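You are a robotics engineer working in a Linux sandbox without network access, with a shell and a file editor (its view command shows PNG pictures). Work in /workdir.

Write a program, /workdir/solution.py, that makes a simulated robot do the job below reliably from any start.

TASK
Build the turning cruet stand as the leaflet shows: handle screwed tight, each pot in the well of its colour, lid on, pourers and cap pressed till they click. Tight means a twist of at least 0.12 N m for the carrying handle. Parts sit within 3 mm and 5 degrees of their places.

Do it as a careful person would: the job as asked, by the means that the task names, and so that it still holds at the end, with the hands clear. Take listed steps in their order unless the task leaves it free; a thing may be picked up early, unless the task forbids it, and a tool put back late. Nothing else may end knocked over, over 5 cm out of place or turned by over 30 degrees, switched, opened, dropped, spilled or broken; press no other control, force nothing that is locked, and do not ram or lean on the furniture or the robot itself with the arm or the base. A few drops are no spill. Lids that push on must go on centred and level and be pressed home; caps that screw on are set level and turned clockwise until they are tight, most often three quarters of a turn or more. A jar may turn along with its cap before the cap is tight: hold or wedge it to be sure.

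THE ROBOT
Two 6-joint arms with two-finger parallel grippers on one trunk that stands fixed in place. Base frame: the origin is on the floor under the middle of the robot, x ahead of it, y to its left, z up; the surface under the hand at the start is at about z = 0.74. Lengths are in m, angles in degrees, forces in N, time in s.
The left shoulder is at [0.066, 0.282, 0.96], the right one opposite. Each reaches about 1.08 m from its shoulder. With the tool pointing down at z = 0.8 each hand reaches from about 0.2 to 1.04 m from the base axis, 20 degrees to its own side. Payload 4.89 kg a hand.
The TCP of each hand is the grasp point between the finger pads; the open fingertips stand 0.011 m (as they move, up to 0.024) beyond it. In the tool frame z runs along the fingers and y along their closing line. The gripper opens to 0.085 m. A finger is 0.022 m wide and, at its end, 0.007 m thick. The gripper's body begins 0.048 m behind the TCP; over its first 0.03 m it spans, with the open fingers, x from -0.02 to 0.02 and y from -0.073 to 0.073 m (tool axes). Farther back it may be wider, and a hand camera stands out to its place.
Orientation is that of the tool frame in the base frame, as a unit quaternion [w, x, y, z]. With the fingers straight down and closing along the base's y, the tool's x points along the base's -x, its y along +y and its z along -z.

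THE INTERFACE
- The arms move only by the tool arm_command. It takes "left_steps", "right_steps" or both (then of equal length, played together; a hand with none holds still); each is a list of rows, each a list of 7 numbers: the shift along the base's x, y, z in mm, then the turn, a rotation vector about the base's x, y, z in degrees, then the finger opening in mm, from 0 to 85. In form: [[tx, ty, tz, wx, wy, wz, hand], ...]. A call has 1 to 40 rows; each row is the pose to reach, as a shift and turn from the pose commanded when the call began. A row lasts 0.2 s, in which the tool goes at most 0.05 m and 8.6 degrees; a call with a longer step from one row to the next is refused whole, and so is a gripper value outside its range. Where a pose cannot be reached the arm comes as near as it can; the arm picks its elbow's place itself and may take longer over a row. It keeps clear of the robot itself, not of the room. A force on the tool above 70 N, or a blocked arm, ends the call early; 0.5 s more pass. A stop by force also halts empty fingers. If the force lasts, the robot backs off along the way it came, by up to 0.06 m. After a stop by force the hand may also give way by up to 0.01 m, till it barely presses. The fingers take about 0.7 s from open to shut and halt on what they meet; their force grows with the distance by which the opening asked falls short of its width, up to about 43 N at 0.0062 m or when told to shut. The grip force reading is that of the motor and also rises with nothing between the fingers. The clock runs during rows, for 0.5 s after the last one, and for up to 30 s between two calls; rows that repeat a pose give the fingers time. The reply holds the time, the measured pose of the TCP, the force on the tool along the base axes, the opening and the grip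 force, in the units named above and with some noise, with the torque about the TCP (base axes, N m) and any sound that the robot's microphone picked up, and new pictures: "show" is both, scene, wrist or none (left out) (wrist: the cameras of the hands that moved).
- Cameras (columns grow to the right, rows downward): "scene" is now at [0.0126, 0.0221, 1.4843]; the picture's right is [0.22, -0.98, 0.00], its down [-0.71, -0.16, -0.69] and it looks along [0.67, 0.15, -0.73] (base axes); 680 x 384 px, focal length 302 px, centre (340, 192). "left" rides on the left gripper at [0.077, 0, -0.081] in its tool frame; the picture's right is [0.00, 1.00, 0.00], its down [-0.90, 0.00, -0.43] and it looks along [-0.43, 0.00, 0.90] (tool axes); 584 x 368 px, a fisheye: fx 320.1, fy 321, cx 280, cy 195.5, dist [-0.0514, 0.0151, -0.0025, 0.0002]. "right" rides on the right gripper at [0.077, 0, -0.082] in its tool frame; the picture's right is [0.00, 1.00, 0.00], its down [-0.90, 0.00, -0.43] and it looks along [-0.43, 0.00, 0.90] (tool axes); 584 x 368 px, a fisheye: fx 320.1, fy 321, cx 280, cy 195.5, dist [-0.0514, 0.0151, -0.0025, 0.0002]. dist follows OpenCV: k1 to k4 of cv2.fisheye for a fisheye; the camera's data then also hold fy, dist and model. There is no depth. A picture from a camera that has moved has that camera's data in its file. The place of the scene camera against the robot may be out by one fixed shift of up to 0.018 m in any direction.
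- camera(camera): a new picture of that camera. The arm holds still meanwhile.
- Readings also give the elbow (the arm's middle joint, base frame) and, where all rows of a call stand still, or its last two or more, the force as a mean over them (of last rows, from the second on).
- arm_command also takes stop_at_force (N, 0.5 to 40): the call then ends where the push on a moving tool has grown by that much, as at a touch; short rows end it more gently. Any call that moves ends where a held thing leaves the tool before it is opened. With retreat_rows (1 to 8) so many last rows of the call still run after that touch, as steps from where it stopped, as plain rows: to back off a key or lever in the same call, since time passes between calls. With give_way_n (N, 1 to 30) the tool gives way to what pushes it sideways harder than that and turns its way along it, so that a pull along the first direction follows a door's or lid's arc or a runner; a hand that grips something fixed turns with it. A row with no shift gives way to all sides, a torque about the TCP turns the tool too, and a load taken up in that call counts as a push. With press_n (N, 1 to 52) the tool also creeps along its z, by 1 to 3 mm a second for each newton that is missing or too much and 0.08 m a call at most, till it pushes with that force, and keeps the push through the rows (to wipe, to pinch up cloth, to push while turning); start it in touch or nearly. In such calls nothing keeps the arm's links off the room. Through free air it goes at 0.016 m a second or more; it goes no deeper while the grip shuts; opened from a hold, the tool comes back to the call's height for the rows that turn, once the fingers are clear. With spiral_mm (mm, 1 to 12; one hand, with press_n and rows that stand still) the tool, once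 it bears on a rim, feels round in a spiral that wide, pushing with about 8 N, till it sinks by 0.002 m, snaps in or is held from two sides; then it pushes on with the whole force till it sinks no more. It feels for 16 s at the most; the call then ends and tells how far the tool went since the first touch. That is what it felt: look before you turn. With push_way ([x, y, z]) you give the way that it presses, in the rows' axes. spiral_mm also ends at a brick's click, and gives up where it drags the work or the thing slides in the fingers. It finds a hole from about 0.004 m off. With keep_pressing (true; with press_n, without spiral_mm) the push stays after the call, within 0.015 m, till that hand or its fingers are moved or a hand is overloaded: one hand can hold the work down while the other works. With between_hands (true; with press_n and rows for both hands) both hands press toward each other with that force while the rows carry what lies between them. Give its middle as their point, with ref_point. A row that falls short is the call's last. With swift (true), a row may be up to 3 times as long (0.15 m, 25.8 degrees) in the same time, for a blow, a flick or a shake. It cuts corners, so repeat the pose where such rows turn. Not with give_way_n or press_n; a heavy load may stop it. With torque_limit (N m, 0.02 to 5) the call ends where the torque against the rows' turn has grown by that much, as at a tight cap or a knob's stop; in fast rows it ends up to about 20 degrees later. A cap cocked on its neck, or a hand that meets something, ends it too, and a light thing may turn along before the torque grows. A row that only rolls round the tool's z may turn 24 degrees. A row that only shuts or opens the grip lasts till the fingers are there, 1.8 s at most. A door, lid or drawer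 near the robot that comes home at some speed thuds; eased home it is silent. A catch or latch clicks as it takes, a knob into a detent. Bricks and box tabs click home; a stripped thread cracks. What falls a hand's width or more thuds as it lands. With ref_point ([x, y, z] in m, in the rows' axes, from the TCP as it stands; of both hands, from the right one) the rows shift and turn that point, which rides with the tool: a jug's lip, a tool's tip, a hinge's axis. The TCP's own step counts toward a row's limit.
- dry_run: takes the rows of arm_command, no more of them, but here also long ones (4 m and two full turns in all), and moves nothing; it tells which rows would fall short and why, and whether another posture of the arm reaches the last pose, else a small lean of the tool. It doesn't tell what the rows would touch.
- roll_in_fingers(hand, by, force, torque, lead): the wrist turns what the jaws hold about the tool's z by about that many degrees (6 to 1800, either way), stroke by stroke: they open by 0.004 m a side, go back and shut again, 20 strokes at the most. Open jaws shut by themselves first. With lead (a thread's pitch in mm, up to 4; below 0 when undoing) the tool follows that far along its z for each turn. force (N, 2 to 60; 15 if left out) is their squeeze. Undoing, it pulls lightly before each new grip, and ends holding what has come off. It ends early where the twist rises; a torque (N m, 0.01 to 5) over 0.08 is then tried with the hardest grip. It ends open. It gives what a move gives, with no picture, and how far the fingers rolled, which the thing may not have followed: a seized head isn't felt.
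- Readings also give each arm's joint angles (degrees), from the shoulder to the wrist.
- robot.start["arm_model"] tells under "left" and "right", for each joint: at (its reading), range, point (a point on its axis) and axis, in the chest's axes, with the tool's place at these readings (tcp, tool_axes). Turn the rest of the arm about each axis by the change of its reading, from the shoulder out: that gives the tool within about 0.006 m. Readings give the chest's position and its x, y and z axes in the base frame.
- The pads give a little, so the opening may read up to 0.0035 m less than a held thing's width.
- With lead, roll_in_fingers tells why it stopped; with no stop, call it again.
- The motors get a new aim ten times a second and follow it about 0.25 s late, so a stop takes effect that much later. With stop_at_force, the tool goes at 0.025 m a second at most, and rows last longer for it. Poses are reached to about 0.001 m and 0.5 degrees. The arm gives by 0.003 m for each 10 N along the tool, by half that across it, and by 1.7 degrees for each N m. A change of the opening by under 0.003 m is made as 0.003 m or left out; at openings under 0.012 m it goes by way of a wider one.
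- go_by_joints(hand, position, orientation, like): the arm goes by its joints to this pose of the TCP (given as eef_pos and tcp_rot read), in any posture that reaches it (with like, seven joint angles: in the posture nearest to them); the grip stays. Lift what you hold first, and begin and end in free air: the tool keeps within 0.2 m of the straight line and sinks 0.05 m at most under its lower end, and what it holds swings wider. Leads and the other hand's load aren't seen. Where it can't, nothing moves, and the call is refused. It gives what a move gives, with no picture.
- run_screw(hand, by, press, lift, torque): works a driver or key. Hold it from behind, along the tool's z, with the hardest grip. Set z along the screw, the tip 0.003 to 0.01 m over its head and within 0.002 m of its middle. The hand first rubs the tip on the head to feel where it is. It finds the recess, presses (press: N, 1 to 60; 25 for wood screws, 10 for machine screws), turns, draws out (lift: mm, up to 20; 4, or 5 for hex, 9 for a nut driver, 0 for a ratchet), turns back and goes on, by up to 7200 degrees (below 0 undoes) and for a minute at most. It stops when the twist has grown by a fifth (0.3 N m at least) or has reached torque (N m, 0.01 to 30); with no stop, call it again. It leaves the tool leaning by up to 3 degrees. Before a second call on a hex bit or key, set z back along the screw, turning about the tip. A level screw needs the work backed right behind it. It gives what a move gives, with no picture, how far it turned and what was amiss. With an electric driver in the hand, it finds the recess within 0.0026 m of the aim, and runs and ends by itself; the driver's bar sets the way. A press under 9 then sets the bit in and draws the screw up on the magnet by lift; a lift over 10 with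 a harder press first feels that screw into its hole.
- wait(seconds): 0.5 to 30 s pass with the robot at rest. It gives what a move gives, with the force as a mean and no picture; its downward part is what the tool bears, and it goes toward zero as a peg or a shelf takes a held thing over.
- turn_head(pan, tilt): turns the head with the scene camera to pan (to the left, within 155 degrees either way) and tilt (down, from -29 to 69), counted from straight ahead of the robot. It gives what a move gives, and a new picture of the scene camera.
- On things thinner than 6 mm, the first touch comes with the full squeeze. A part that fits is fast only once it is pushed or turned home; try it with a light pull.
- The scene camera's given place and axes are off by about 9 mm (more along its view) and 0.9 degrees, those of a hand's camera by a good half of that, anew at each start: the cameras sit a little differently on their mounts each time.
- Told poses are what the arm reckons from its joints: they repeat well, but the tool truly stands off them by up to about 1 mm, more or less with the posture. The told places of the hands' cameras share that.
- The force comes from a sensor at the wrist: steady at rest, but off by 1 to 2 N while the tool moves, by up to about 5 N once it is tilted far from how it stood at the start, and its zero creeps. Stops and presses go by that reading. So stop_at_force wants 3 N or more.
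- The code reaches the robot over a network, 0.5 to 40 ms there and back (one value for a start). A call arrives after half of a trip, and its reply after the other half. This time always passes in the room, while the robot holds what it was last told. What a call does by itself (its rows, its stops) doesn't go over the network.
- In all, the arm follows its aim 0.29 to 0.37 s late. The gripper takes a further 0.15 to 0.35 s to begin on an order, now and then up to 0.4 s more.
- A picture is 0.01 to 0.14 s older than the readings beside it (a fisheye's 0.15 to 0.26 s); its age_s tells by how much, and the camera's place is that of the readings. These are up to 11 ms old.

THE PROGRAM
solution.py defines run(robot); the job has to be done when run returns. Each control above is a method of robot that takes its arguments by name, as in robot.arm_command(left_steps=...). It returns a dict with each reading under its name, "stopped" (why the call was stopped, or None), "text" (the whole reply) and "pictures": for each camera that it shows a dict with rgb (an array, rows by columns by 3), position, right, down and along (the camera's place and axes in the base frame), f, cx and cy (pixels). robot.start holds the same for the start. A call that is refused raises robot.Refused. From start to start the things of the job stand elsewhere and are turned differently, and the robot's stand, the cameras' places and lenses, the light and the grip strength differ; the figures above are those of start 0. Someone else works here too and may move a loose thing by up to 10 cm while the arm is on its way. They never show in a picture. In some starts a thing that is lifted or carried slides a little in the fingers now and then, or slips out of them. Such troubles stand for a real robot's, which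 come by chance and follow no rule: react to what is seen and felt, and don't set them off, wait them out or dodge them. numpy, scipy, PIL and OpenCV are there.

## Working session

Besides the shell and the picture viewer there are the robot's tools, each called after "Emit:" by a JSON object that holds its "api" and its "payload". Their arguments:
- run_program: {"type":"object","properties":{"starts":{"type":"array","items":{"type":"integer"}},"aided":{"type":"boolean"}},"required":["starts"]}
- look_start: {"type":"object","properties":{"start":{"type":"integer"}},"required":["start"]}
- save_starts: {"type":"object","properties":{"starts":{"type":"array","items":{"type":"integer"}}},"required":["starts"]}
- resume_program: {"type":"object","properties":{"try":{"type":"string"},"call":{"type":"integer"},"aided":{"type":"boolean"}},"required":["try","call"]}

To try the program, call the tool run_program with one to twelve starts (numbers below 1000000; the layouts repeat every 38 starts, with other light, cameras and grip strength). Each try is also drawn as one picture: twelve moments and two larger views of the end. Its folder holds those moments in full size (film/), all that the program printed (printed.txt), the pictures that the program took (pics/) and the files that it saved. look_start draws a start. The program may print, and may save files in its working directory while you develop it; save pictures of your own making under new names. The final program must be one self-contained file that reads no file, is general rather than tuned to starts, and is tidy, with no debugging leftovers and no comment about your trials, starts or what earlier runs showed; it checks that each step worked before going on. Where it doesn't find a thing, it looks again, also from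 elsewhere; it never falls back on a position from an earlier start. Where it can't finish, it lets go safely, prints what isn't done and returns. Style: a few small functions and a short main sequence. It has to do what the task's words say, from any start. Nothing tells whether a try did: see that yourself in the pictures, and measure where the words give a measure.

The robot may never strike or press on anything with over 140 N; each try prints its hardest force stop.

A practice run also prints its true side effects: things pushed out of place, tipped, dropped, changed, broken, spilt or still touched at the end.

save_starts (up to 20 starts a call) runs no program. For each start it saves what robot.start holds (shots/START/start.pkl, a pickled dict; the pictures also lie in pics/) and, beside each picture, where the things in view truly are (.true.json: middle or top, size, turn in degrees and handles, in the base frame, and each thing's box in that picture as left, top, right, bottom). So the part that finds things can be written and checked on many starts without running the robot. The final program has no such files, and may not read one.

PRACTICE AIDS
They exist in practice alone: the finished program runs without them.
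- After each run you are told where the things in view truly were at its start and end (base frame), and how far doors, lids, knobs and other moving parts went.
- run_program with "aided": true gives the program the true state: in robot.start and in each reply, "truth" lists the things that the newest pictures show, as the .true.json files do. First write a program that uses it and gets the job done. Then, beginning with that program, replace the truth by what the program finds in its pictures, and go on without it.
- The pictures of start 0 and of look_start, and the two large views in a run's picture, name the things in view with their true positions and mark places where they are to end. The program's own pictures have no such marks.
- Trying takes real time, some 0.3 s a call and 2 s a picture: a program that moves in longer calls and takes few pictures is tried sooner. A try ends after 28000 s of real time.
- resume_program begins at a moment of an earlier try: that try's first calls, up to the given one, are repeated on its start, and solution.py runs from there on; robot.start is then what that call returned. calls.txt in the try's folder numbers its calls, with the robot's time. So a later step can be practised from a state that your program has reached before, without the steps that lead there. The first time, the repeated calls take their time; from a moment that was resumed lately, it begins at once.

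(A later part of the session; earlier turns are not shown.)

```bash
cd /workdir; cat src/d_view.py src/e_arm.py
```

```text
# ---------------------------------------------------------------- pictures and the fit of shapes to them

GAMMA = 2.2
BOARD_LIGHT = np.float32([0.4, 0.8, 1.35])
# Logarithms of red over green, blue over green and brightness, in a picture whose board has BOARD_LIGHT: means, spreads.
COLOURS = {
    'board': ((-0.65, 0.5, -0.25), (0.1, 0.08, 0.4)), 'table': ((-0.05, -0.15, -0.05), (0.06, 0.05, 0.35)),
    'bamboo': ((0.45, -0.85, 0), (0.15, 0.2, 0.7)), 'brown': ((0.55, -0.3, -1.3), (0.2, 0.18, 0.7)),
    'red': ((1.8, -0.15, -1.3), (0.5, 0.3, 0.9)), 'green': ((-1.35, -0.8, 0), (0.25, 0.25, 0.8)),
    'dark': ((-0.14, 0.1, -2.3), (0.1, 0.1, 0.5)), 'steel': ((-0.15, 0, 0.4), (0.16, 0.16, 1)),
    'white': ((-0.08, -0.12, 0.9), (0.08, 0.08, 0.4)), 'cloth': ((0.38, -1.85, 0.7), (0.12, 0.25, 0.5)),
}


def fingertip(gap):
    """How far the fingertips stand beyond the TCP at this opening."""
    return np.sqrt(0.0572 ** 2 - (gap / 2 - 0.0055) ** 2) - 0.033


def finger_boxes(gap):
    """Boxes in the tool frame round the fingers and their links, as (low corner, high corner)."""
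    tip, half = fingertip(gap), gap / 2
    boxes = [([-0.0125, half - 0.001, -0.03], [0.0125, half + 0.009, tip + 0.001]),
             ([-0.009, half, -0.03], [0.009, half + 0.017, tip - 0.002]),
             ([-0.02, half - 0.004, -0.08], [0.02, 0.075, tip - 0.036])]
    return np.array(boxes + [([a[0], -b[1], a[2]], [b[0], -a[1], b[2]]) for a, b in boxes])


class View:
    """One picture of a hand's camera, with the hand's pose and opening at that time."""

    def __init__(self, picture, hand):
        self.hand, self.tool, self.gap = hand, hand.tool, hand.gap
        self.focal, self.centre = np.array([picture['f'], picture['fy']]), np.array([picture['cx'], picture['cy']])
        self.bend = np.array(picture['dist'])
        self.rgb = np.asarray(picture['rgb'])
        self.size = np.array(self.rgb.shape[1::-1])
        self.light = (self.rgb.astype(np.float32) / 255) ** GAMMA

    @property
    def camera(self):
        return self.tool @ self.hand.mount

    @cached_property
    def colours(self):
        """For each colour, how likely each pixel is to show it."""
        blueness = np.log((self.light[..., 2] + 0.004) / (self.light[..., 0] + 0.004))
        board = np.median(self.light[blueness > np.percentile(blueness, 97) - 0.4], axis=0)
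        red, green, blue = cv2.split(np.log(cv2.GaussianBlur(self.light, (0, 0), 0.7) * (BOARD_LIGHT / board) + 0.03))
        look = np.dstack([red - green, blue - green, green])
        odds = {name: (1 + np.sum(((look - np.float32(mean)) / np.float32(spread)) ** 2, -1) / 6) ** -4.5 / np.prod(spread)
                for name, (mean, spread) in COLOURS.items()}
        rough = cv2.GaussianBlur(np.abs(green - cv2.GaussianBlur(green, (0, 0), 3)), (0, 0), 1.5)
        odds['table'] /= 1 + (rough / 0.05) ** 6
        total = sum(odds.values()) + 0.2
        shares = {name: (value / total).astype(np.float32) for name, value in odds.items()}
        return dict(shares, steel=shares['steel'] + shares['white'], white=shares['white'] + 0.6 * shares['steel'])

    @cached_property
    def grain(self):
        """For each pixel, how sharply the picture changes near it and across which line, as a doubled angle."""
        level = np.log(cv2.GaussianBlur(self.light, (0, 0), 0.8) + 0.03)
        slope = (cv2.Sobel(level, -1, 1, 0) + 1j * cv2.Sobel(level, -1, 0, 1)) / 8
        doubled = np.sum(slope ** 2, -1) / (np.sum(np.abs(slope) ** 2, -1) + 0.07 ** 2)
        return cv2.GaussianBlur(np.float32(np.dstack([doubled.real, doubled.imag])), (0, 0), 1.2)

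    def shares(self, colours, pixels):
        """How likely the pixels are to show the colours, which are given one for each row."""
        shares = np.zeros(pixels.shape[:-1])
        for colour in set(colours):
            shares[colours == colour] = sample(self.colours[colour], pixels[colours == colour])[..., 0]
        return shares

    def pixels(self, points):
        local = apply(inverse(self.camera), points)
        off = np.maximum(np.hypot(local[..., 0], local[..., 1]), 1e-9)
        theta = np.arctan2(off, local[..., 2])
        bent = theta * np.polyval([*self.bend[::-1], 1], theta ** 2)
        return self.centre + self.focal * local[..., :2] * (bent / off)[..., None]

    def rays(self, pixels):
        flat = (np.asarray(pixels, float) - self.centre) / self.focal
        theta = bent = np.maximum(np.linalg.norm(flat, axis=-1), 1e-9)
        for _ in range(6):
            theta = bent / np.polyval([*self.bend[::-1], 1], theta ** 2)
        local = np.concatenate([flat * (np.sin(theta) / bent)[..., None], np.cos(theta)[..., None]], -1)
        return local @ self.camera[:3, :3].T

    def shows(self, points, others=()):
        """Which points are in the picture, hidden neither by the fingers nor by the other things."""
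        pixels, eye = self.pixels(points), self.camera[:3, 3]
        seen = np.all((pixels > 6) & (pixels < self.size - 7), -1)
        seen &= np.linalg.norm(pixels - self.centre, axis=-1) < 310
        rays = points - eye + 1e-12
        faces = (finger_boxes(self.gap) - self.hand.mount[:3, 3])[:, :, None] / (rays @ self.tool[:3, :3])
        seen &= np.all(faces.min(1).max(-1) > np.minimum(faces.max(1).min(-1), 1), axis=0)
        ways = unit(rays)
        for thing in others:
            to_middle = thing.middle - eye
            close = seen & ((ways @ to_middle) ** 2 > to_middle @ to_middle - thing.shape.bound ** 2)
            if close.any():
                seen[close] = thing.shape.hit(apply(inverse(thing.frame), eye), rays[close] @ thing.frame[:3, :3]) > 0.99
        return seen


def sample(image, pixels):
    count = pixels.size // 2
    grid = np.resize(np.float32(pixels), (count // 256 + 1, 256, 2))
    values = cv2.remap(image, grid, None, cv2.INTER_LINEAR, borderMode=cv2.BORDER_REPLICATE)
    return values.reshape(grid.size // 2, -1)[:count].reshape(*pixels.shape[:-1], image[0, 0].size)


def contrast(change):
    grey = change.mean(-1, keepdims=True)
    return 60 * np.sqrt(0.5 * grey[..., 0] ** 2 + np.sum((change - grey) ** 2, -1))


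def model_edges(view, thing, others):
    """The thing's edge points that the picture shows: their places, pixels, directions across the edge in the picture,
    how far their pixels move that way as they shift, their colours, and which of them are outlines."""
    points, tangent, normal, colours, outline = thing.shape.contour(apply(inverse(thing.frame), view.camera[:3, 3]))
    points, tangent, normal = apply(thing.frame, points), tangent @ thing.frame[:3, :3].T, normal @ thing.frame[:3, :3].T
    pixels = view.pixels(points)
    rates = (view.pixels(points[:, None] + 1e-5 * np.eye(3)) - pixels[:, None]) / 1e-5
    across = unit(np.einsum('ni,nij->nj', tangent, rates))[:, ::-1] * [1, -1]
    across[np.einsum('ni,nij,nj->n', normal, rates, across) < 0] *= -1
    seen = view.shows(points, others)
    return [column[seen] for column in (points, pixels, across, np.einsum('nij,nj->ni', rates, across), colours, outline)]


def find_edges(view, thing, reach, others=()):
    """Matches the thing's edges to the picture's, within about reach pixels; from afar, to where its colours end.

    Returns the edge points, how their pixels move across the edge as they shift, the pixel misses and weights.
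    """
    points, pixels, across, rates, colours, outline = model_edges(view, thing, others)
    if not len(points):
        return points, points, np.zeros(0), np.zeros(0)
    by_colour, along = reach > 4, across[:, ::-1] * [1, -1]
    steps = np.arange(-np.ceil(2 * reach) - 2, np.ceil(2 * reach) + 2.1, 0.5)
    line = pixels[:, None] + steps[:, None] * across[:, None]
    if by_colour:
        share = view.shares(colours, line)
        strength = np.maximum(15 * (share[:, :-3] - share[:, 3:]), 0)
    else:
        light = sum(sample(view.light, line + k * along[:, None]) for k in (-1.2, 0, 1.2)) / 3
        if thing.kind == 'board':
            light = np.maximum(light[..., [2, 2, 2]] - 1.2 * light[..., :1], 0)
        level = cv2.blur(light, (11, 1)) ** 0.6 + 0.02
        strength = contrast((light[:, 3:] - light[:, :-3]) / level[:, 1:-2])
    left, mid, right, offsets = strength[:, :-2], strength[:, 1:-1], strength[:, 2:], steps[1:-4] + 0.75
    merit = np.where((mid >= left) & (mid > right), np.sqrt(mid) * np.exp(-0.5 * (offsets / reach) ** 2), 0)
    pick = np.arange(len(points)), merit.argmax(1)
    miss = offsets[pick[1]] + 0.25 * (right - left)[pick] / np.maximum((2 * mid - left - right)[pick], 1e-6)
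    weight = np.clip((mid[pick] - 1.5) / 6, 0, 1) * (merit[pick] > 0) * np.where(outline, 1, 0 if by_colour else 0.5)
    return points, rates, np.where(weight > 0, miss, 0), weight


def motion_rows(anchor, points, rates):
    """How the pixels move as the points shift along the anchor's axes and turn about them."""
    return np.c_[rates @ anchor[:3, :3], np.cross(points - anchor[:3, 3], rates) @ anchor[:3, :3]]


def stiffness(slack):
    return 5 / (np.array(slack) * np.repeat([MM, np.radians(1)], 3)) ** 2


def fit(views, thing, slack, others=(), anchor=None, reaches=(5, 4, 3, 2, 1.5, 1.2, 1.2)):
    """Moves the thing until its edges lie on the pictures' edges.

    slack tells how far it may be expected to move along and about the anchor's axes, in mm and degrees.
    """
    anchor = pose(thing.middle) if anchor is None else anchor
    local, moved = inverse(anchor) @ thing.frame, np.zeros(6)
    for reach in reaches:
        normal, pull = np.diag(stiffness(slack)), -stiffness(slack) * moved
        for view in views:
            points, rates, miss, weight = find_edges(view, thing, reach, others)
            rows = motion_rows(shifted(anchor, anchor[:3, :3] @ moved[:3]), points, rates)
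            weighted = rows.T * (weight / (1 + (miss / (0.4 * reach)) ** 2))
            normal, pull = normal + weighted @ rows, pull + weighted @ miss
        moved += np.linalg.solve(normal, pull)
        thing.frame = anchor @ nudge(moved) @ local
    return thing


def calibrate(views, slacks, reaches):
    """Fits the cameras' mounts on their hands together with the things, which are given with their slacks."""
    things, hands = list(slacks), list(dict.fromkeys(view.hand for view in views))
    prior = np.concatenate([stiffness(slack) for slack in (*slacks.values(), *[(9, 9, 9, 0.5, 0.5, 0.5)] * len(hands))])
    moved = np.zeros(len(prior))
    for reach in reaches:
        normal, pull = np.diag(prior), -prior * moved
        for view, (i, thing) in itertools.product(views, enumerate(things)):
            others = [other for other in things if other is not thing and other.kind != 'board']
            points, rates, miss, weight = find_edges(view, thing, reach, others)
            rows = np.c_[motion_rows(pose(thing.middle), points, rates), -motion_rows(view.camera, points, rates)]
            weighted = rows.T * (weight / (1 + (miss / (0.4 * reach)) ** 2))
            columns = np.r_[6 * i + np.arange(6), 6 * (len(things) + hands.index(view.hand)) + np.arange(6)]
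            normal[np.ix_(columns, columns)] += weighted @ rows
            pull[columns] += weighted @ miss
        steps = np.linalg.solve(normal, pull)
        moved += steps
        for thing, step in zip(things, steps.reshape(-1, 6)):
            thing.frame = pose(thing.middle) @ nudge(step) @ pose(-thing.middle) @ thing.frame
        for hand, step in zip(hands, steps.reshape(-1, 6)[len(things):]):
            hand.mount = hand.mount @ nudge(step)


# ---------------------------------------------------------------- the arms

UPPER_ARM, FOREARM, FULL_STRETCH, WIDE_OPEN = 0.425, 0.392, 0.810, 0.085
UNDERSIDE = np.array([np.cos(dip) * heading(bearing) - np.sin(dip) * Z
                      for dip, step in ((0, 30), (0.6, 36), (1.15, 60)) for bearing in range(0, 360, step)])


class Trouble(Exception):
    """A step went wrong."""


def tool_axes(angles):
    return turn(Z, angles[0]) @ Rotation.from_euler('YXZ', angles[1:], degrees=True).as_matrix() @ DOWN


def facing(place, bearing):
    """The tool pose with the fingers straight down and the camera looking along the bearing."""
    return pose(place, turn(Z, bearing) @ DOWN)


def backed(tool, by):
    return shifted(tool, -by * tool[:3, 2])


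def box_points(low, high, spacing):
    """Points on the faces of a box."""
    lines = [np.linspace(a, b, int(np.ceil((b - a) / spacing)) + 1) for a, b in zip(low, high)]
    points = np.stack(np.meshgrid(*lines), -1).reshape(-1, 3)
    return points[np.any((points == low) | (points == high), 1)]


@lru_cache
def gripper_points(*gaps):
    """Points on the gripper and its camera, in the tool frame, with the fingers at each of the openings."""
    boxes = [([-0.024, -0.045, -0.105], [0.024, 0.045, -0.046], 0.016), ([-0.04, -0.04, -0.2], [0.04, 0.04, -0.1], 0.027),
             ([0.05, -0.022, -0.125], [0.105, 0.022, -0.072], 0.016), ([-0.058, -0.022, -0.12], [-0.03, 0.022, -0.079], 0.016)]
    for gap, side in itertools.product(gaps, (1, -1)):
        tip, half = fingertip(gap), gap / 2
        for x, y, z, spacing in ((0.011, (half, half + 0.007), (tip - 0.008, tip), 0.004),
                                 (0.011, (half, half + 0.014), (tip - 0.036, tip - 0.007), 0.008),
                                 (0.02, (half, max(half + 0.032, 0.05)), (-0.095, tip - 0.04), 0.016)):
            boxes.append(([-x, min(np.multiply(y, side)), z[0]], [x, max(np.multiply(y, side)), z[1]], spacing))
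    return np.concatenate([box_points(*box) for box in boxes])


class Hand:
    """One arm with its gripper and camera, and the load that it holds (a Thing posed in the tool frame) by a width."""

    def __init__(self, robot, name):
        self.robot, self.name, self.side = robot, name, 1 if name == 'left' else -1
        self.shoulder = np.array([0.06, 0.42 * self.side, 0.96])
        self.home = facing([0.42, 0.36 if name == 'left' else -0.45, 1.12], 0)
        self.read(robot.start)
        self.aim, self.opening, self.load, self.width, self.clicked = self.tool, WIDE_OPEN, None, 0, False
        picture = robot.start['pictures'][name]
        axes = Rotation.from_matrix(np.transpose([picture['right'], picture['down'], picture['along']])).as_matrix()
        self.mount = inverse(self.tool) @ pose(picture['position'], axes)

    def read(self, reply):
        turned = Rotation.from_quat(np.roll(reply[self.name + '_tcp_rot'], -1))
        self.tool = pose(reply[self.name + '_eef_pos'], turned.as_matrix())
        self.gap, self.reply = reply[self.name + '_finger_gap'], reply

    def carried(self, tool=None):
        """The load as it lies in the room."""
        return Thing(self.load.kind, (self.tool if tool is None else tool) @ self.load.frame)

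    def posture(self, tool):
        """The angles (swivel, pitch, lean, roll) that bring the tool there, and the three wrist joints' places."""
        last = tool[:3, 3] - 0.242 * tool[:3, 2]
        x, y = (last - self.shoulder)[:2]
        swivel = np.degrees(np.arctan2(y, x) + self.side * np.arcsin(min(0.134 / np.hypot(x, y), 1)))
        ahead = heading(swivel)
        aside = np.array([-ahead[1], ahead[0], 0])
        local = np.array([ahead, aside, Z]) @ tool[:3, :3] @ DOWN
        pitch = np.arctan2(local[0, 2], local[2, 2])
        middle = last - 0.1 * (np.cos(pitch) * ahead - np.sin(pitch) * Z)
        rest = np.degrees([pitch, -np.arcsin(np.clip(local[1, 2], -1, 1)), np.arctan2(local[1, 0], local[1, 1])])
        return np.array([swivel, *rest]), np.array([middle + 0.134 * self.side * aside, middle, last])

    def stretch(self, tool):
        return np.linalg.norm(self.posture(tool)[1][0] - self.shoulder)

    def strain(self, tool):
        """How awkward the pose is for the arm; infinite where it can't be reached."""
        (_, pitch, lean, roll), wrist = self.posture(tool)
        stretch = np.linalg.norm(wrist[0] - self.shoulder)
        if stretch > FULL_STRETCH - 0.002 or abs(roll) > 165 or abs(lean) > 65 or wrist[:, 0].min() < 0.2:
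            return np.inf
        return 0.02 * abs(roll) + 0.1 * abs(lean) + 400 * max(stretch - 0.785, 0) + 300 * max(0.26 - wrist[:, 0].min(), 0)

    def arm_points(self, tool):
        """Points on the wrist and the forearm."""
        wrist = self.posture(tool)[1]
        span = wrist[0] - self.shoulder
        along = min((span @ span + UPPER_ARM ** 2 - FOREARM ** 2) / (2 * np.linalg.norm(span)), UPPER_ARM)
        elbow = self.shoulder + along * unit(span) + np.sqrt(UPPER_ARM ** 2 - along ** 2) * unit(Z - span * span[2] / (span @ span))
        centres = np.r_[np.linspace(wrist[0], elbow, 6), [wrist[:2].mean(0)], wrist[1:]]
        return (centres[:, None] + 0.065 * UNDERSIDE).reshape(-1, 3)

    def within_reach(self, tool):
        """The pose, drawn toward the shoulder if it's too far away."""
        while (excess := self.stretch(tool) - FULL_STRETCH) > 0:
            tool = shifted(tool, (excess + MM) * unit((self.shoulder - tool[:3, 3]) * [1, 1, 0]))
        return tool

    def line(self, start, goal, step=0.04):
        """Poses along a straight way, on which the wrist never winds past its limits."""
        first, last = self.posture(start)[0], self.posture(goal)[0]
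        shift, change = goal[:3, 3] - start[:3, 3], last - first
        count = int(max(np.linalg.norm(shift) / step, (abs(change[0] + change[3]) + np.abs(change[1:3]).sum()) / 7.5)) + 1
        while True:
            way = [start] + [self.within_reach(pose(start[:3, 3] + t * shift, tool_axes(first + t * change)))
                             for t in np.linspace(0, 1, count + 1)[1:]]
            if all(turned_between(a, b) < 8 and np.linalg.norm((a - b)[:3, 3]) < 0.048 for a, b in zip(way, way[1:])):
                return way[1:]
            count += 1

    def rows(self, way):
        turns = Rotation.from_matrix([tool[:3, :3] @ self.aim[:3, :3].T for tool in way]).as_rotvec(degrees=True)
        rows = np.c_[[(tool - self.aim)[:3, 3] / MM for tool in way], turns, [self.opening / MM] * len(way)]
        return {self.name + '_steps': rows.tolist()}

    def can_reach(self, *goals):
        """Whether the robot itself finds that the arm gets to each of the goals in turn."""
        way = [tool for start, goal in zip((self.aim, *goals), goals) for tool in self.line(start, goal)[::-4][::-1]]
        return 'fall short' not in self.robot.dry_run(**self.rows(way[:40]))['text']

    def follow(self, way, **options):
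        """Goes through the poses; returns why the arm stopped early, if it did."""
        for part in (way[i:i + 40] for i in range(0, len(way), 40)):
            self.read(self.robot.arm_command(**self.rows(part), **options))
            self.clicked |= any(sound in self.reply['text'] for sound in ('snap', 'click'))
            self.aim = self.tool if self.reply['stopped'] or 'press_n' in options else part[-1]
            if self.load and self.gap < self.width - 0.006:
                raise Trouble(f'the {self.load.kind} slipped out of the fingers')
            if self.reply['stopped']:
                return self.reply['stopped']

    def move(self, *goals, step=0.04):
        """Goes to each goal in turn and comes to rest."""
        way = [self.aim]
        for goal in goals:
            way += self.line(way[-1], goal, step) + [self.within_reach(goal)]
        stopped = self.follow(way[1:] + way[-1:])
        if stopped or np.linalg.norm((self.tool - self.aim)[:3, 3]) > 0.004:
            self.aim = self.tool
            raise Trouble(f'the {self.name} arm did not get there: {stopped or "it fell short"}')

    def feel(self, goal, force, step):
        """Goes slowly toward the goal; tells whether it touched something on the way."""
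        return bool(self.follow(self.line(self.aim, goal, step) + [goal], stop_at_force=force))

    def set_fingers(self, opening):
        self.opening = opening
        self.follow([self.aim] * 2)

    def look(self):
        return View(self.robot.camera(camera=self.name)['pictures'][self.name], self)
```

```bash
cd /workdir; cat src/f_find.py
```

```text
# ---------------------------------------------------------------- finding the parts

PARTS = ('turntable', 'foot', 'soy', 'vinegar', 'pot', 'holder', 'handle', 'lid', 'cap', 'ring', 'pourer', 'pourer 2')
CELL, SIGHT = 0.004, 0.48
CONVINCING = 0.25
ON_THE_LEVEL = (5, 5, 0.1, 0.1, 0.1, 10)


def kind_of(name):
    return name.split()[0]


def colour_match(views, thing, others=(), shifts=np.zeros((1, 3))):
    """How much of the thing a picture shows, and for each of the shifts, what share of that has its proper colour."""
    skin, normal, colours = thing.skin[::3], thing.shape.skin_normal[::3] @ thing.frame[:3, :3].T, thing.shape.skin_colour[::3]
    area, proper = 1e-6, np.zeros(len(shifts))
    for view in views:
        slant = np.sum(normal * unit(view.camera[:3, 3] - skin), 1)
        seen = slant > 0.1
        seen[seen] = view.shows(skin[seen] + MM * normal[seen], [thing, *others])
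        moves = view.pixels(thing.middle + shifts) - view.pixels(thing.middle)
        proper += slant[seen] @ view.shares(colours[seen], view.pixels(skin[seen])[:, None] + moves)
        area += slant[seen].sum()
    return area / len(views), proper / area


def scan(views, thing, others, span):
    """Shifts the thing level, by up to span, to where the pictures look most like it; returns how much they do."""
    steps = np.linspace(-span, span, 15)
    shifts = np.array([(x, y, 0) for x in steps for y in steps])
    count, support = 10, np.zeros(len(shifts))
    for view in views:
        _, pixels, across, _, _, outline = model_edges(view, thing, others)
        moves = view.pixels(thing.middle + shifts) - view.pixels(thing.middle)
        doubled = np.c_[across[:, 0] ** 2 - across[:, 1] ** 2, 2 * across[:, 0] * across[:, 1]]
        weight = np.where(outline, 1, 0.5)
        support += np.einsum('n,nj,nsj->s', weight, doubled, sample(view.grain, pixels[:, None] + moves))
        count += weight.sum()
    merits = support / count * (colour_match(views, thing, others, shifts)[1] + 0.1)
    thing.frame = shifted(thing.frame, shifts[merits.argmax()])
    return merits.max()


def agreement(views, thing, others=()):
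    """How much of the thing a picture shows, and how well (0 to 1) edges and colours bear it out."""
    edges = [find_edges(view, thing, 1.5, others) for view in views]
    miss, weight = (np.concatenate([found[k] for found in edges]) for k in (2, 3))
    if len(miss) < 20:
        return 0, 0
    area, share = colour_match(views, thing, others)
    return area, share[0] * np.mean(np.sqrt(weight) * np.exp(-0.5 * (miss / 0.9) ** 2))


def views_of_place(views, place):
    around = place + 0.015 * np.array([X, -X, Y, -Y])
    return [view for view in views if np.linalg.norm(place - view.camera[:3, 3]) < SIGHT and view.shows(around).any()]


def rough_board(view):
    """Where the largest blue patch of one picture lies."""
    patch = cv2.morphologyEx(np.uint8(view.colours['board'] > 0.5), cv2.MORPH_OPEN, np.ones((5, 5), np.uint8))
    labels = cv2.connectedComponents(patch)[1]
    if np.count_nonzero(labels) < 10000:
        raise Trouble('the board is not in view')
    rays = view.rays(np.argwhere(labels == 1 + np.bincount(labels.ravel())[1:].argmax())[::5, ::-1])
    points = view.camera[:3, 3] + rays * (BOARD - view.camera[2, 3]) / rays[:, 2:]
    centre, sides, turned = cv2.minAreaRect(np.float32(points[:, :2]))
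    turned += 90 * (sides[0] > sides[1])
    return Thing('board', pose([*centre, TABLE], turn(Z, (turned + 90) % 180 - 90)))


class Scene:
    """What is known to lie on the bench, and which parts are on the stand already."""

    def __init__(self, hands, board):
        self.hands, self.board, self.parts, self.mounted, self.cloth = hands, board, {}, [], np.zeros((0, 3))
        self.leaflet = Thing('leaflet', pose(apply(board.frame, [0.19, 0.1, 0])))

    def things(self, *but):
        sockets = [Thing('socket', self.board.frame @ pose([x * MM, y * MM, BOARD - TABLE])) for x, y in SOCKETS]
        return [part for name, part in self.parts.items() if name not in but] + sockets

    def in_sight(self, *but):
        """All that can hide something from a camera."""
        return self.things(*but) + [hand.carried() for hand in self.hands if hand.load]

    def inside_board(self, points):
        """How far inside the board's outline the points are."""
        return np.min(self.board.shape.half - np.abs(apply(inverse(self.board.frame), points)[..., :2]), -1)

    def ground(self, points):
        return np.where(self.inside_board(points) > 0, BOARD, TABLE)

    def backdrop(self, points, margin=0):
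        """How high the leaflet, and the walls behind it and to its left, stand at the points."""
        x, y = np.moveaxis(apply(inverse(self.leaflet.frame), points)[..., :2] + margin, -1, 0)
        leaflet = ((x > -0.002) & (y > -0.001)) * (TABLE + np.minimum(0.012 + 1.95 * x, 0.275))
        return np.where((x > 0.197) | (y > 0.505), 2.0, leaflet)

    def rested(self, thing, lift=0):
        """The thing, let down or lifted until it touches the ground."""
        skin = thing.skin
        return Thing(thing.kind, shifted(thing.frame, (np.max(self.ground(skin) - skin[:, 2]) + lift) * Z))

    def seat(self, name):
        """Where the middle of the part's underside belongs."""
        host, height, _ = SEATS[name]
        screwed_in = THREAD_LENGTH * (name == 'handle' and name in self.mounted)
        return apply(self.parts[host].frame, [*np.multiply(WELLS.get(name, (0, 0)), MM), height - screwed_in])

    def restack(self):
        """Lets all parts of the stand follow the turntable or, before that is on, the foot."""
        if 'turntable' in self.mounted:
            self.parts['foot'].frame = shifted(self.parts['turntable'].frame, -SEATS['turntable'].height * Z)
        for name in self.mounted:
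            if name != 'turntable':
                self.parts[name] = Thing(kind_of(name), pose(self.seat(name)))

    def votes(self, views, colour, height, others):
        """A grid at this height above the ground, and how much of the colour the pictures show at its cells."""
        x, y = np.meshgrid(np.arange(-0.42, 0.36, CELL), np.arange(-0.6, 0.58, CELL), indexing='ij')
        cells = apply(self.board.frame, np.dstack([x, y, 0 * x]))
        cells[..., 2] = self.ground(cells) + height
        votes, voters = np.zeros(x.shape), np.full(x.shape, 1e-3)
        for view in views:
            rays = cells - view.camera[:3, 3]
            behind = cells - rays * height / rays[..., 2:]
            seen = np.linalg.norm(rays, axis=-1) < SIGHT
            seen[seen] = view.shows(behind[seen], others) & (self.backdrop(behind[seen], 0.015) == 0)
            votes[seen] += sample(view.colours[colour], view.pixels(cells[seen]))[:, 0]
            voters += seen
        return cells, votes / voters

    def likely_places(self, views, shape, height, others):
        cells, votes = self.votes(views, shape.colour, height, others)
        spread = 0.5 * shape.radius / CELL
        patches = cv2.GaussianBlur(votes, (0, 0), spread) - 0.6 * cv2.GaussianBlur(votes, (0, 0), 3 * spread)
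        peaks = (patches == cv2.dilate(patches, np.ones((7, 7)))) & (patches > max(0.12, 0.45 * patches.max()))
        return cells[peaks][np.argsort(-patches[peaks])][:4]

    def guesses(self, views, kind, others, lift):
        """For each likely place, standing and lying, the poses that look most like the pictures, with the views of them."""
        shape = SHAPES[kind]
        stances = [(shape.heart[2], {'foot': (0,), 'turntable': (0,), 'ring': (0, 25)}.get(kind, (0, 25, 180)))]
        if kind in LYING:
            stances.append((shape.radius, (90, 115) if kind == 'pourer' else (LYING[kind],)))
        for height, tilts in stances:
            ways = [turn(heading(bearing), tilt) for tilt in tilts
                    for bearing in range(0, 360, {0: 360, 180: 360, 25: 90}.get(tilt, 20))]
            if kind == 'turntable':
                ways = [turn(Z, spin) for spin in range(0, 360, 15)]
            for place in self.likely_places(views, shape, height + lift, others):
                near = views_of_place(views, place)
                things = [self.rested(Thing(kind, pose(place - way @ shape.heart, way)), lift) for way in ways if near]
                merits = [scan(near, thing, others, 0.007 + 0.15 * shape.bound) for thing in things]
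                yield from ((near, things[i]) for i in np.argsort(merits)[::-1][:3] if merits[i] > 0.7 * abs(max(merits)))

    def settle(self, views, thing, others, lift=0):
        """The thing, set exactly on end or on its side where it is nearly so and the ground is level."""
        tilt = min((0, LYING.get(thing.kind, 0), 180), key=lambda natural: abs(natural - thing.tilt))
        if abs(tilt - thing.tilt) > 6 or tilt not in (0, 180) and np.ptp(self.ground(thing.skin)) > 0:
            return thing
        axes = turn(np.cross(Z, thing.axis) + 1e-9 * X, tilt - thing.tilt) @ thing.frame[:3, :3]
        level = self.rested(Thing(thing.kind, pose(thing.middle - axes @ thing.shape.middle, axes)), lift)
        if abs((level.middle - thing.middle)[2]) > 0.004:
            return thing
        return fit(views, level, ON_THE_LEVEL, others, reaches=(2, 1.5, 1.2))

    def search(self, views, name):
        """Looks for the part all over the pictures; tells whether it was found."""
        on_stand = self.mounted if name in ('foot', *self.mounted) else ()
        others, lift = self.in_sight(name, *on_stand, *['foot'] * bool(on_stand)), SEATS[name].height if name in self.mounted else 0
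        best, found = 0, None
        for (near, guess), first in itertools.product(self.guesses(views, kind_of(name), others, lift), ((4,), (9, 6, 5))):
            thing = fit(near, Thing(guess.kind, guess.frame), (8, 8, 3, 10, 10, 15), others, reaches=(*first, 3, 3, 2, 1.5, 1.2))
            size, match = agreement(near, thing, others)
            if size * (match - CONVINCING) > best:
                best, found = size * (match - CONVINCING), (near, thing)
        if found:
            self.parts[name] = self.settle(*found, others, lift)
        return bool(found)

    def track(self, views, name):
        """Sharpens the pose of a part that should lie about where it did; tells whether the pictures bear that out."""
        part, others = self.parts[name], self.in_sight(name)
        tries = [Thing(part.kind, part.frame @ pose(axes=turn(Z, spin))) for spin in ((0, -7, 7) if name == 'turntable' else (0,))]
        merits = [scan(views, thing, others, 0.005) for thing in tries]
        thing = fit(views, tries[np.argmax(merits)], ON_THE_LEVEL, others, reaches=(4, 3, 2, 1.5, 1.2, 1.2))
        if agreement(views, thing, others)[1] < CONVINCING:
            return False
        self.parts[name] = thing
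        return True

    def track_stand(self, views):
        base = 'turntable' if 'turntable' in self.mounted else 'foot'
        found = self.track(views, base) or self.search(views, base)
        self.restack()
        return found

    def take_stock(self, views):
        """Finds the parts, easy ones first, and lets those that stand upright sharpen the cameras' calibration."""
        calibrate(views, {self.board: (20, 20, 0.01, 0.01, 0.01, 3)}, (16, 14, 12, 9, 6, 5, 3, 2, 1.5))
        self.leaflet.frame = pose(apply(self.board.frame, [0.19, 0.1, 0]))
        fit(views, self.leaflet, (20, 20, 0.01, 0.01, 0.01, 0.5), reaches=(24, 18, 12, 9, 6, 5, 3, 2, 1.5))
        for name in PARTS:
            self.search(views, name)
            if name in ('soy', 'holder', 'ring'):
                slacks = {part: (3, 3, 0.05, 0.1, 0.1, 5) for part in self.parts.values() if part.tilt < 1}
                calibrate(views, {self.board: (3, 3, 0.01, 0.01, 0.01, 1), **slacks}, (3, 2, 1.5, 1.2))
                for known, part in self.parts.items():
                    near, others = views_of_place(views, part.middle), self.things(known)
                    self.parts[known] = self.settle(near, fit(near, part, (3, 3, 3, 5, 5, 5), others, reaches=(3, 2, 1.5, 1.2)), others)
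        cells, votes = self.votes(views, 'cloth', 0.015, self.things())
        self.cloth = cells[cv2.erode(np.uint8(cv2.GaussianBlur(votes, (0, 0), 1) > 0.55), np.ones((3, 3))) > 0]
```

```bash
cd /workdir; cat src/g_plan.py; cat dev/mk.sh dev/logwrap.py dev/s2.py
```

```text
# ---------------------------------------------------------------- planning grasps and ways

FINE = 0.002
FLOOR_PLAN = np.dstack(np.meshgrid(np.arange(0.1, 1.3, FINE), np.arange(-0.9, 1, FINE), [0], indexing='ij'))
MARGINS, CRAMP = (0, 1, 2, 4, 7, 11), (np.inf, 60, 30, 15, 6, 2, 0)
APPROACH = 0.045
Grasp = namedtuple('Grasp', 'hand tool opening width tilt')


class Room:
    """How high things stand on and round the bench, in maps where they are widened by each of the MARGINS (in cells)."""

    def __init__(self, scene, *but):
        self.hands = scene.hands
        heights = np.float32(np.maximum(scene.ground(FLOOR_PLAN), scene.backdrop(FLOOR_PLAN)))
        heights[self.cells(scene.cloth)] = TABLE + 0.025
        for thing in scene.things(*but):
            (x0, x1), (y0, y1) = self.cells(thing.middle + np.outer([-1, 1], [thing.shape.bound] * 3))
            eye = thing.middle + 10 * Z + 1e-4
            rays = FLOOR_PLAN[x0:x1, y0:y1].reshape(-1, 3) + thing.middle[2] * Z - eye
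            tops = eye[2] + rays[:, 2] * thing.shape.hit(apply(inverse(thing.frame), eye), rays @ thing.frame[:3, :3])
            heights[x0:x1, y0:y1] = np.maximum(heights[x0:x1, y0:y1], tops.reshape(x1 - x0, y1 - y0))
        self.maps = np.dstack([cv2.dilate(heights, cv2.getStructuringElement(cv2.MORPH_ELLIPSE, (2 * m + 1,) * 2)) for m in MARGINS])

    @staticmethod
    def cells(points):
        return tuple(np.clip(np.rint((points - FLOOR_PLAN[0, 0])[:, :2] / FINE).astype(int), 0, np.array(FLOOR_PLAN.shape[:2]) - 1).T)

    def cramp(self, hand, tool, points, headroom=0.001):
        """A cost that grows as the arm, or the points that ride on the tool, come near anything; infinite if they touch."""
        points = np.r_[apply(tool, points), hand.arm_points(tool)]
        parked = next(other.home[:3, 3] for other in self.hands if other is not hand)
        if np.any((np.hypot(*(points - parked)[:, :2].T) < 0.11) & (points[:, 2] > parked[2] - 0.04)):
            return np.inf
        return CRAMP[np.all(points[:, 2:] - headroom > self.maps[self.cells(points)], 0).sum()]


def cheapest(options, surcharge):
    """Yields (cost, option) pairs in the order of their whole costs; surcharges are worked out only as needed."""
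    heap = [(cost, i, False, option) for i, (cost, option) in enumerate(options) if cost < np.inf]
    heapq.heapify(heap)
    while heap:
        cost, i, whole, option = heapq.heappop(heap)
        if whole:
            yield cost, option
        elif (extra := surcharge(option)) < np.inf:
            heapq.heappush(heap, (cost + extra, i, True, option))


def slant_cost(slant):
    """The cost of a tool that slants so many degrees from the plumb line."""
    return 0.12 * slant + 0.6 * max(slant - 40, 0) if slant < 68 else np.inf


def approach_cost(room, hand, tool, opening, width):
    """The strain and the cramp at the pose, where the fingers shut or open, and on the straight way to it."""
    cost = hand.strain(tool)
    if cost < np.inf:
        cramp = room.cramp(hand, tool, gripper_points(opening, width))
        if cramp < np.inf:
            cramp = max(cramp, *(room.cramp(hand, backed(tool, by), gripper_points(opening)) for by in (0.02, APPROACH)))
        cost += cramp + hand.strain(backed(tool, APPROACH))
    return cost


def aligned(axes, load, place, axis=Z):
    """The tool pose, with about these axes, that brings the load's underside to the place and its axis along this one."""
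    axes = swing(axes @ load.axis, axis) @ axes
    return pose(place - axes @ load.frame[:3, 3], axes)


def bearing_of(direction):
    return np.degrees(np.arctan2(direction[1], direction[0]))


@lru_cache
def grips(kind):
    """The ways to hold a part, as (cost, angle between the tool and the part's axis, width, tool pose in the part's frame)."""
    shape, hold, found = SHAPES[kind], HOLDS[kind], []
    tip, wall = fingertip(hold.width), np.outer(np.linspace(hold.low, hold.high, 40), Z)
    for lean, depth, aside in itertools.product(range(-170, 181, 10), (1, 0.55, 0), (0, -0.005, 0.005)):
        axes = turn(Y, lean) @ DOWN
        tool = pose(hold.height * Z + axes @ [aside, 0, depth * hold.bite - tip], axes)
        x, _, z = apply(inverse(tool), wall).T
        contact = np.mean((np.abs(x) < 0.01) & (z < tip - MM)) * (hold.high - hold.low)
        x, y, z = apply(inverse(tool), shape.skin).T
        in_the_way = (np.abs(x) < 0.012) & ((z < -0.045) | (np.abs(y) > hold.width / 2 + MM) & (z < tip + MM))
        if contact > 0.004 and not in_the_way.any() and (lean or not aside):
            found.append((12 * (1 - depth) + 8 * bool(aside) + 2000 * max(0.009 - contact, 0), abs(lean), hold.width, tool))
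    if kind in ('holder', 'pourer'):
        for axes, aside in itertools.product((turn(X, 90), turn(X, -90)), (0, -0.004, 0.004)):
            end_to_end = pose(shape.middle + axes @ [aside, 0, 0.005 - fingertip(shape.height)], axes)
            found.append((25 + 6 * bool(aside), 90, shape.height, end_to_end))
    return found


def fitters(scene, place=None):
    """The hands that reach all of the stand, or would if it stood at this place; one of them has to bring the turntable."""
    place = scene.parts['foot'].middle if place is None else place
    hands = [hand for hand in scene.hands
             if hand.stretch(facing([*(place[:2] + 0.06 * unit((place - hand.shoulder)[:2])), 0.93], 0)) < FULL_STRETCH - 0.005]
    turntable = facing(scene.parts['turntable'].middle + 0.07 * Z, 0)
    return hands if any(hand.stretch(turntable) < FULL_STRETCH - 0.005 for hand in hands) else []


def free_spots(scene, name, near, lying):
    """Places well apart from each other where the part can be put down and taken up again, as (cost, place)."""
    shape = SHAPES[kind_of(name)]
    size = shape.bound if lying else shape.radius
    spots = apply(scene.board.frame, list(itertools.product(np.arange(-0.32, 0.16, 0.02), np.arange(-0.34, 0.35, 0.02), [0])))
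    inside = scene.inside_board(spots)
    spots[:, 2] = scene.ground(spots)
    clutter = np.concatenate([thing.skin for thing in scene.things(name)] + [scene.cloth])
    free = cKDTree(clutter[:, :2]).query(spots[:, :2])[0] - size
    costs = 400 * np.maximum(0.07 - free, 0) + 20 * np.linalg.norm(spots - near, axis=1) + 30 * (inside < 0)
    usable = (free > 0.015) & (np.abs(inside) > size + 0.008) & (scene.backdrop(spots, size + 0.06) == 0) & (spots[:, 0] > 0.42)
    if name != 'foot':
        usable &= np.linalg.norm((spots - scene.parts['foot'].middle)[:, :2], axis=1) > 0.17
    found = []
    for i in sorted(np.flatnonzero(usable), key=lambda i: costs[i]):
        if len(found) < 16 and all(np.linalg.norm(spots[i] - place) > 0.05 for _, place in found):
            if any(hand.stretch(facing(spots[i] + 0.12 * Z, 0)) < 0.785 for hand in fitters(scene, spots[i] if name == 'foot' else None)):
                found.append((costs[i], spots[i]))
    return found


def placings(scene, room, hand, load, width, tilt, spots):
    """Yields ways to put the load down at this tilt, best first, as (cost, tool pose).

    A lying load must be left so that a hand can take it with the slant that it needs to stand it up.
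    """
    options = []
    for bearing in range(0, 360, 30):
        axes = turn(Z, bearing) @ DOWN
        axis = turn(Z, bearing_of(axes @ load.axis)) @ turn(Y, tilt) @ Z
        tool = aligned(axes, load, np.zeros(3), axis)
        lying = Thing(load.kind, tool @ load.frame)
        tool = shifted(tool, -np.r_[lying.middle[:2], lying.skin[:, 2].min()])
        options += [(cost, shifted(tool, spot)) for cost, spot in spots]

    def surcharge(tool):
        cost, left = approach_cost(room, hand, tool, width + 0.016, width), Thing(load.kind, tool @ load.frame)
        if tilt and cost < np.inf:
            again = backed(pose(left.middle, turn(Z, bearing_of(left.axis)) @ turn(Y, 45) @ DOWN), 0.025)
            cost += min(approach_cost(room, taker, again, 0.06, 0.04) for taker in scene.hands)
        return cost

    return cheapest(options, surcharge)


def grasps(scene, name, to_seat):
    """Yields grasps, best first: ones that bring the part straight to its seat (their tilt is None) if that's wanted,
    else ones with which it can be put down at a better place, standing or lying."""
    part, room, options, best_placing = scene.parts[name], Room(scene, name), [], {}
    tilts = (0, LYING[part.kind]) if part.kind in LYING else (0,)
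    spots = {tilt: free_spots(scene, name, part.middle, bool(tilt)) for tilt in tilts}
    axes, direct = turn(Z, bearing_of(part.axis)) @ turn(Y, part.tilt), fitters(scene) * to_seat
    spins = [pose(part.frame[:3, 3], axes @ turn(Z, spin)) for spin in range(0, 360, 15)]
    for (grip_cost, lean, width, grip), frame, hand in itertools.product(grips(part.kind), spins, scene.hands):
        tool = frame @ grip
        slant, crooked, camera_below = np.degrees(np.arccos(np.clip(-tool[2, 2], -1, 1))), abs(tool[2, 1]), max(-tool[2, 0], 0)
        if slant < 68 and crooked < 0.6:
            cost = grip_cost + slant_cost(slant) + 50 * crooked + 12 * camera_below
            aims = [(tilt, slant_cost(abs(lean - tilt)) + (110 if tilt else 40)) for tilt in tilts]
            aims += [(None, 0)] * (lean == 0 and hand in direct)
            options += [(cost + aim_cost + extra, (Grasp(hand, tool, width + spare, width, tilt), grip))
                        for tilt, aim_cost in aims for spare, extra in ((0.016, 0), (0.008, 12))]

    def surcharge(option):
        (hand, tool, opening, width, tilt), grip = option
        cost, key = approach_cost(room, hand, tool, opening, width), (hand, tilt, grip.tobytes())
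        if tilt is None or cost == np.inf:
            return cost
        if key not in best_placing:
            load = Thing(part.kind, inverse(grip))
            best_placing[key] = next(placings(scene, room, hand, load, width, tilt, spots[tilt]), [np.inf])[0]
        return cost + best_placing[key]

    return (grasp for _, (grasp, _) in cheapest(options, surcharge))


def seatings(scene, hand, name):
    """Yields tool poses that hold the load on its seat, best first; on the turntable, the camera rides outside."""
    room, place = Room(scene, SEATS[name].host), scene.seat(name)
    inward, options = (scene.parts['foot'].middle - place) * [1, 1, 0], []
    for bearing in range(0, 360, 15):
        askew = angle(heading(bearing), inward) * (np.linalg.norm(inward) > 0.02)
        options.append((0.3 * askew, aligned(turn(Z, bearing) @ DOWN, hand.load, place)))
    return (tool for _, tool in cheapest(options, lambda tool: approach_cost(room, hand, tool, hand.width + 0.012, hand.width)))


def way_over(scene, hand, goal):
    """The stops of a way that goes up, across no higher than it must, and down to the goal."""
    room, points = Room(scene), gripper_points(round(hand.gap, 3), round(hand.gap if hand.load else hand.opening, 3))
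    points = np.r_[points, hand.load.skin[::3]] if hand.load else points
    detour = facing(scene.board.middle - 0.1 * X, 0)
    for allowed, via in ((15, []), (15, [detour]), (60, [])):
        for level in np.arange(max(hand.aim[2, 3], goal[2, 3]), 1.25, 0.015):
            stops = [hand.within_reach(shifted(tool, (level - tool[2, 3]) * Z)) for tool in (hand.aim, *via, goal)]
            tools = itertools.chain(stops, *(hand.line(a, b, 0.015) for a, b in zip(stops, stops[1:])))
            if all(room.cramp(hand, tool, points, 0.018) < allowed for tool in tools):
                return [*stops, goal]
    raise Trouble(f'there is no free way for the {hand.name} hand')
#!/bin/sh
# mk.sh extra files...  -> solution.py
cd /workdir; cat src/[a-z]_*.py "$@" > solution.py


# ---- development logging
import pickle, time as _time
class _Log:
    def __init__(s, robot):
        s._r=robot; s.start=robot.start; s.Refused=robot.Refused; s.log=[('start',{},s._pack(robot.start))]
    def _pack(s,d):
        d=dict(d)
        if d.get('pictures'): d['pictures']={k:dict(p,rgb=cv2.imencode('.png',np.asarray(p['rgb']))[1]) for k,p in d['pictures'].items()}
        return d
    def __getattr__(s,name):
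        def call(**kw):
            try: d=getattr(s._r,name)(**kw)
            except s.Refused as e: s.log.append((name,kw,{'refused':str(e)})); raise
            s.log.append((name,kw,s._pack(d))); return d
        return call
_run=run
def run(robot):
    r=_Log(robot); t=_time.process_time()
    try: _run(r)
    finally:
        pickle.dump(r.log,open('log.pkl','wb')); print('calls',len(r.log)-1,'cpu',round(_time.process_time()-t))

def rough_board(v):
    t=np.log(cv2.GaussianBlur(v.light,(0,0),1)+0.004); b=t[...,2]-t[...,0]; m=(b>np.percentile(b,95)-.5).astype(np.uint8)
    m=cv2.morphologyEx(m,cv2.MORPH_OPEN,np.ones((5,5),np.uint8))
    n,lab,st,_=cv2.connectedComponentsWithStats(m); px=np.argwhere(lab==1+st[1:,4].argmax())[::5,::-1]
    r=v.rays(px); e=v.camera[:3,3]; P=e+r*((.752-e[2])/r[:,2:])
    c,size,a=cv2.minAreaRect(P[:,:2].astype(np.float32)); print(np.round(c,3),np.round(size,3),round(a,1)); return np.array([*c,0])
def run(robot):
    L,R=Hand(robot,'left'),Hand(robot,'right'); L.opening=R.opening=.085
    R.move(R.home); L.move(facing([.5,.15,1.12],0)); c=rough_board(L.look())
    for h,ys in ((L,((.1,90),(.32,90),(.36,-90),(.12,-90))),(R,((-.12,-90),(-.34,-90),(-.38,90),(-.14,90)))):
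        for y,b in ys:
            h.move(facing(c+[0,y,.96],b)); h.look()
        h.move(h.home)
    robot.turn_head(pan=150,tilt=-20)
```

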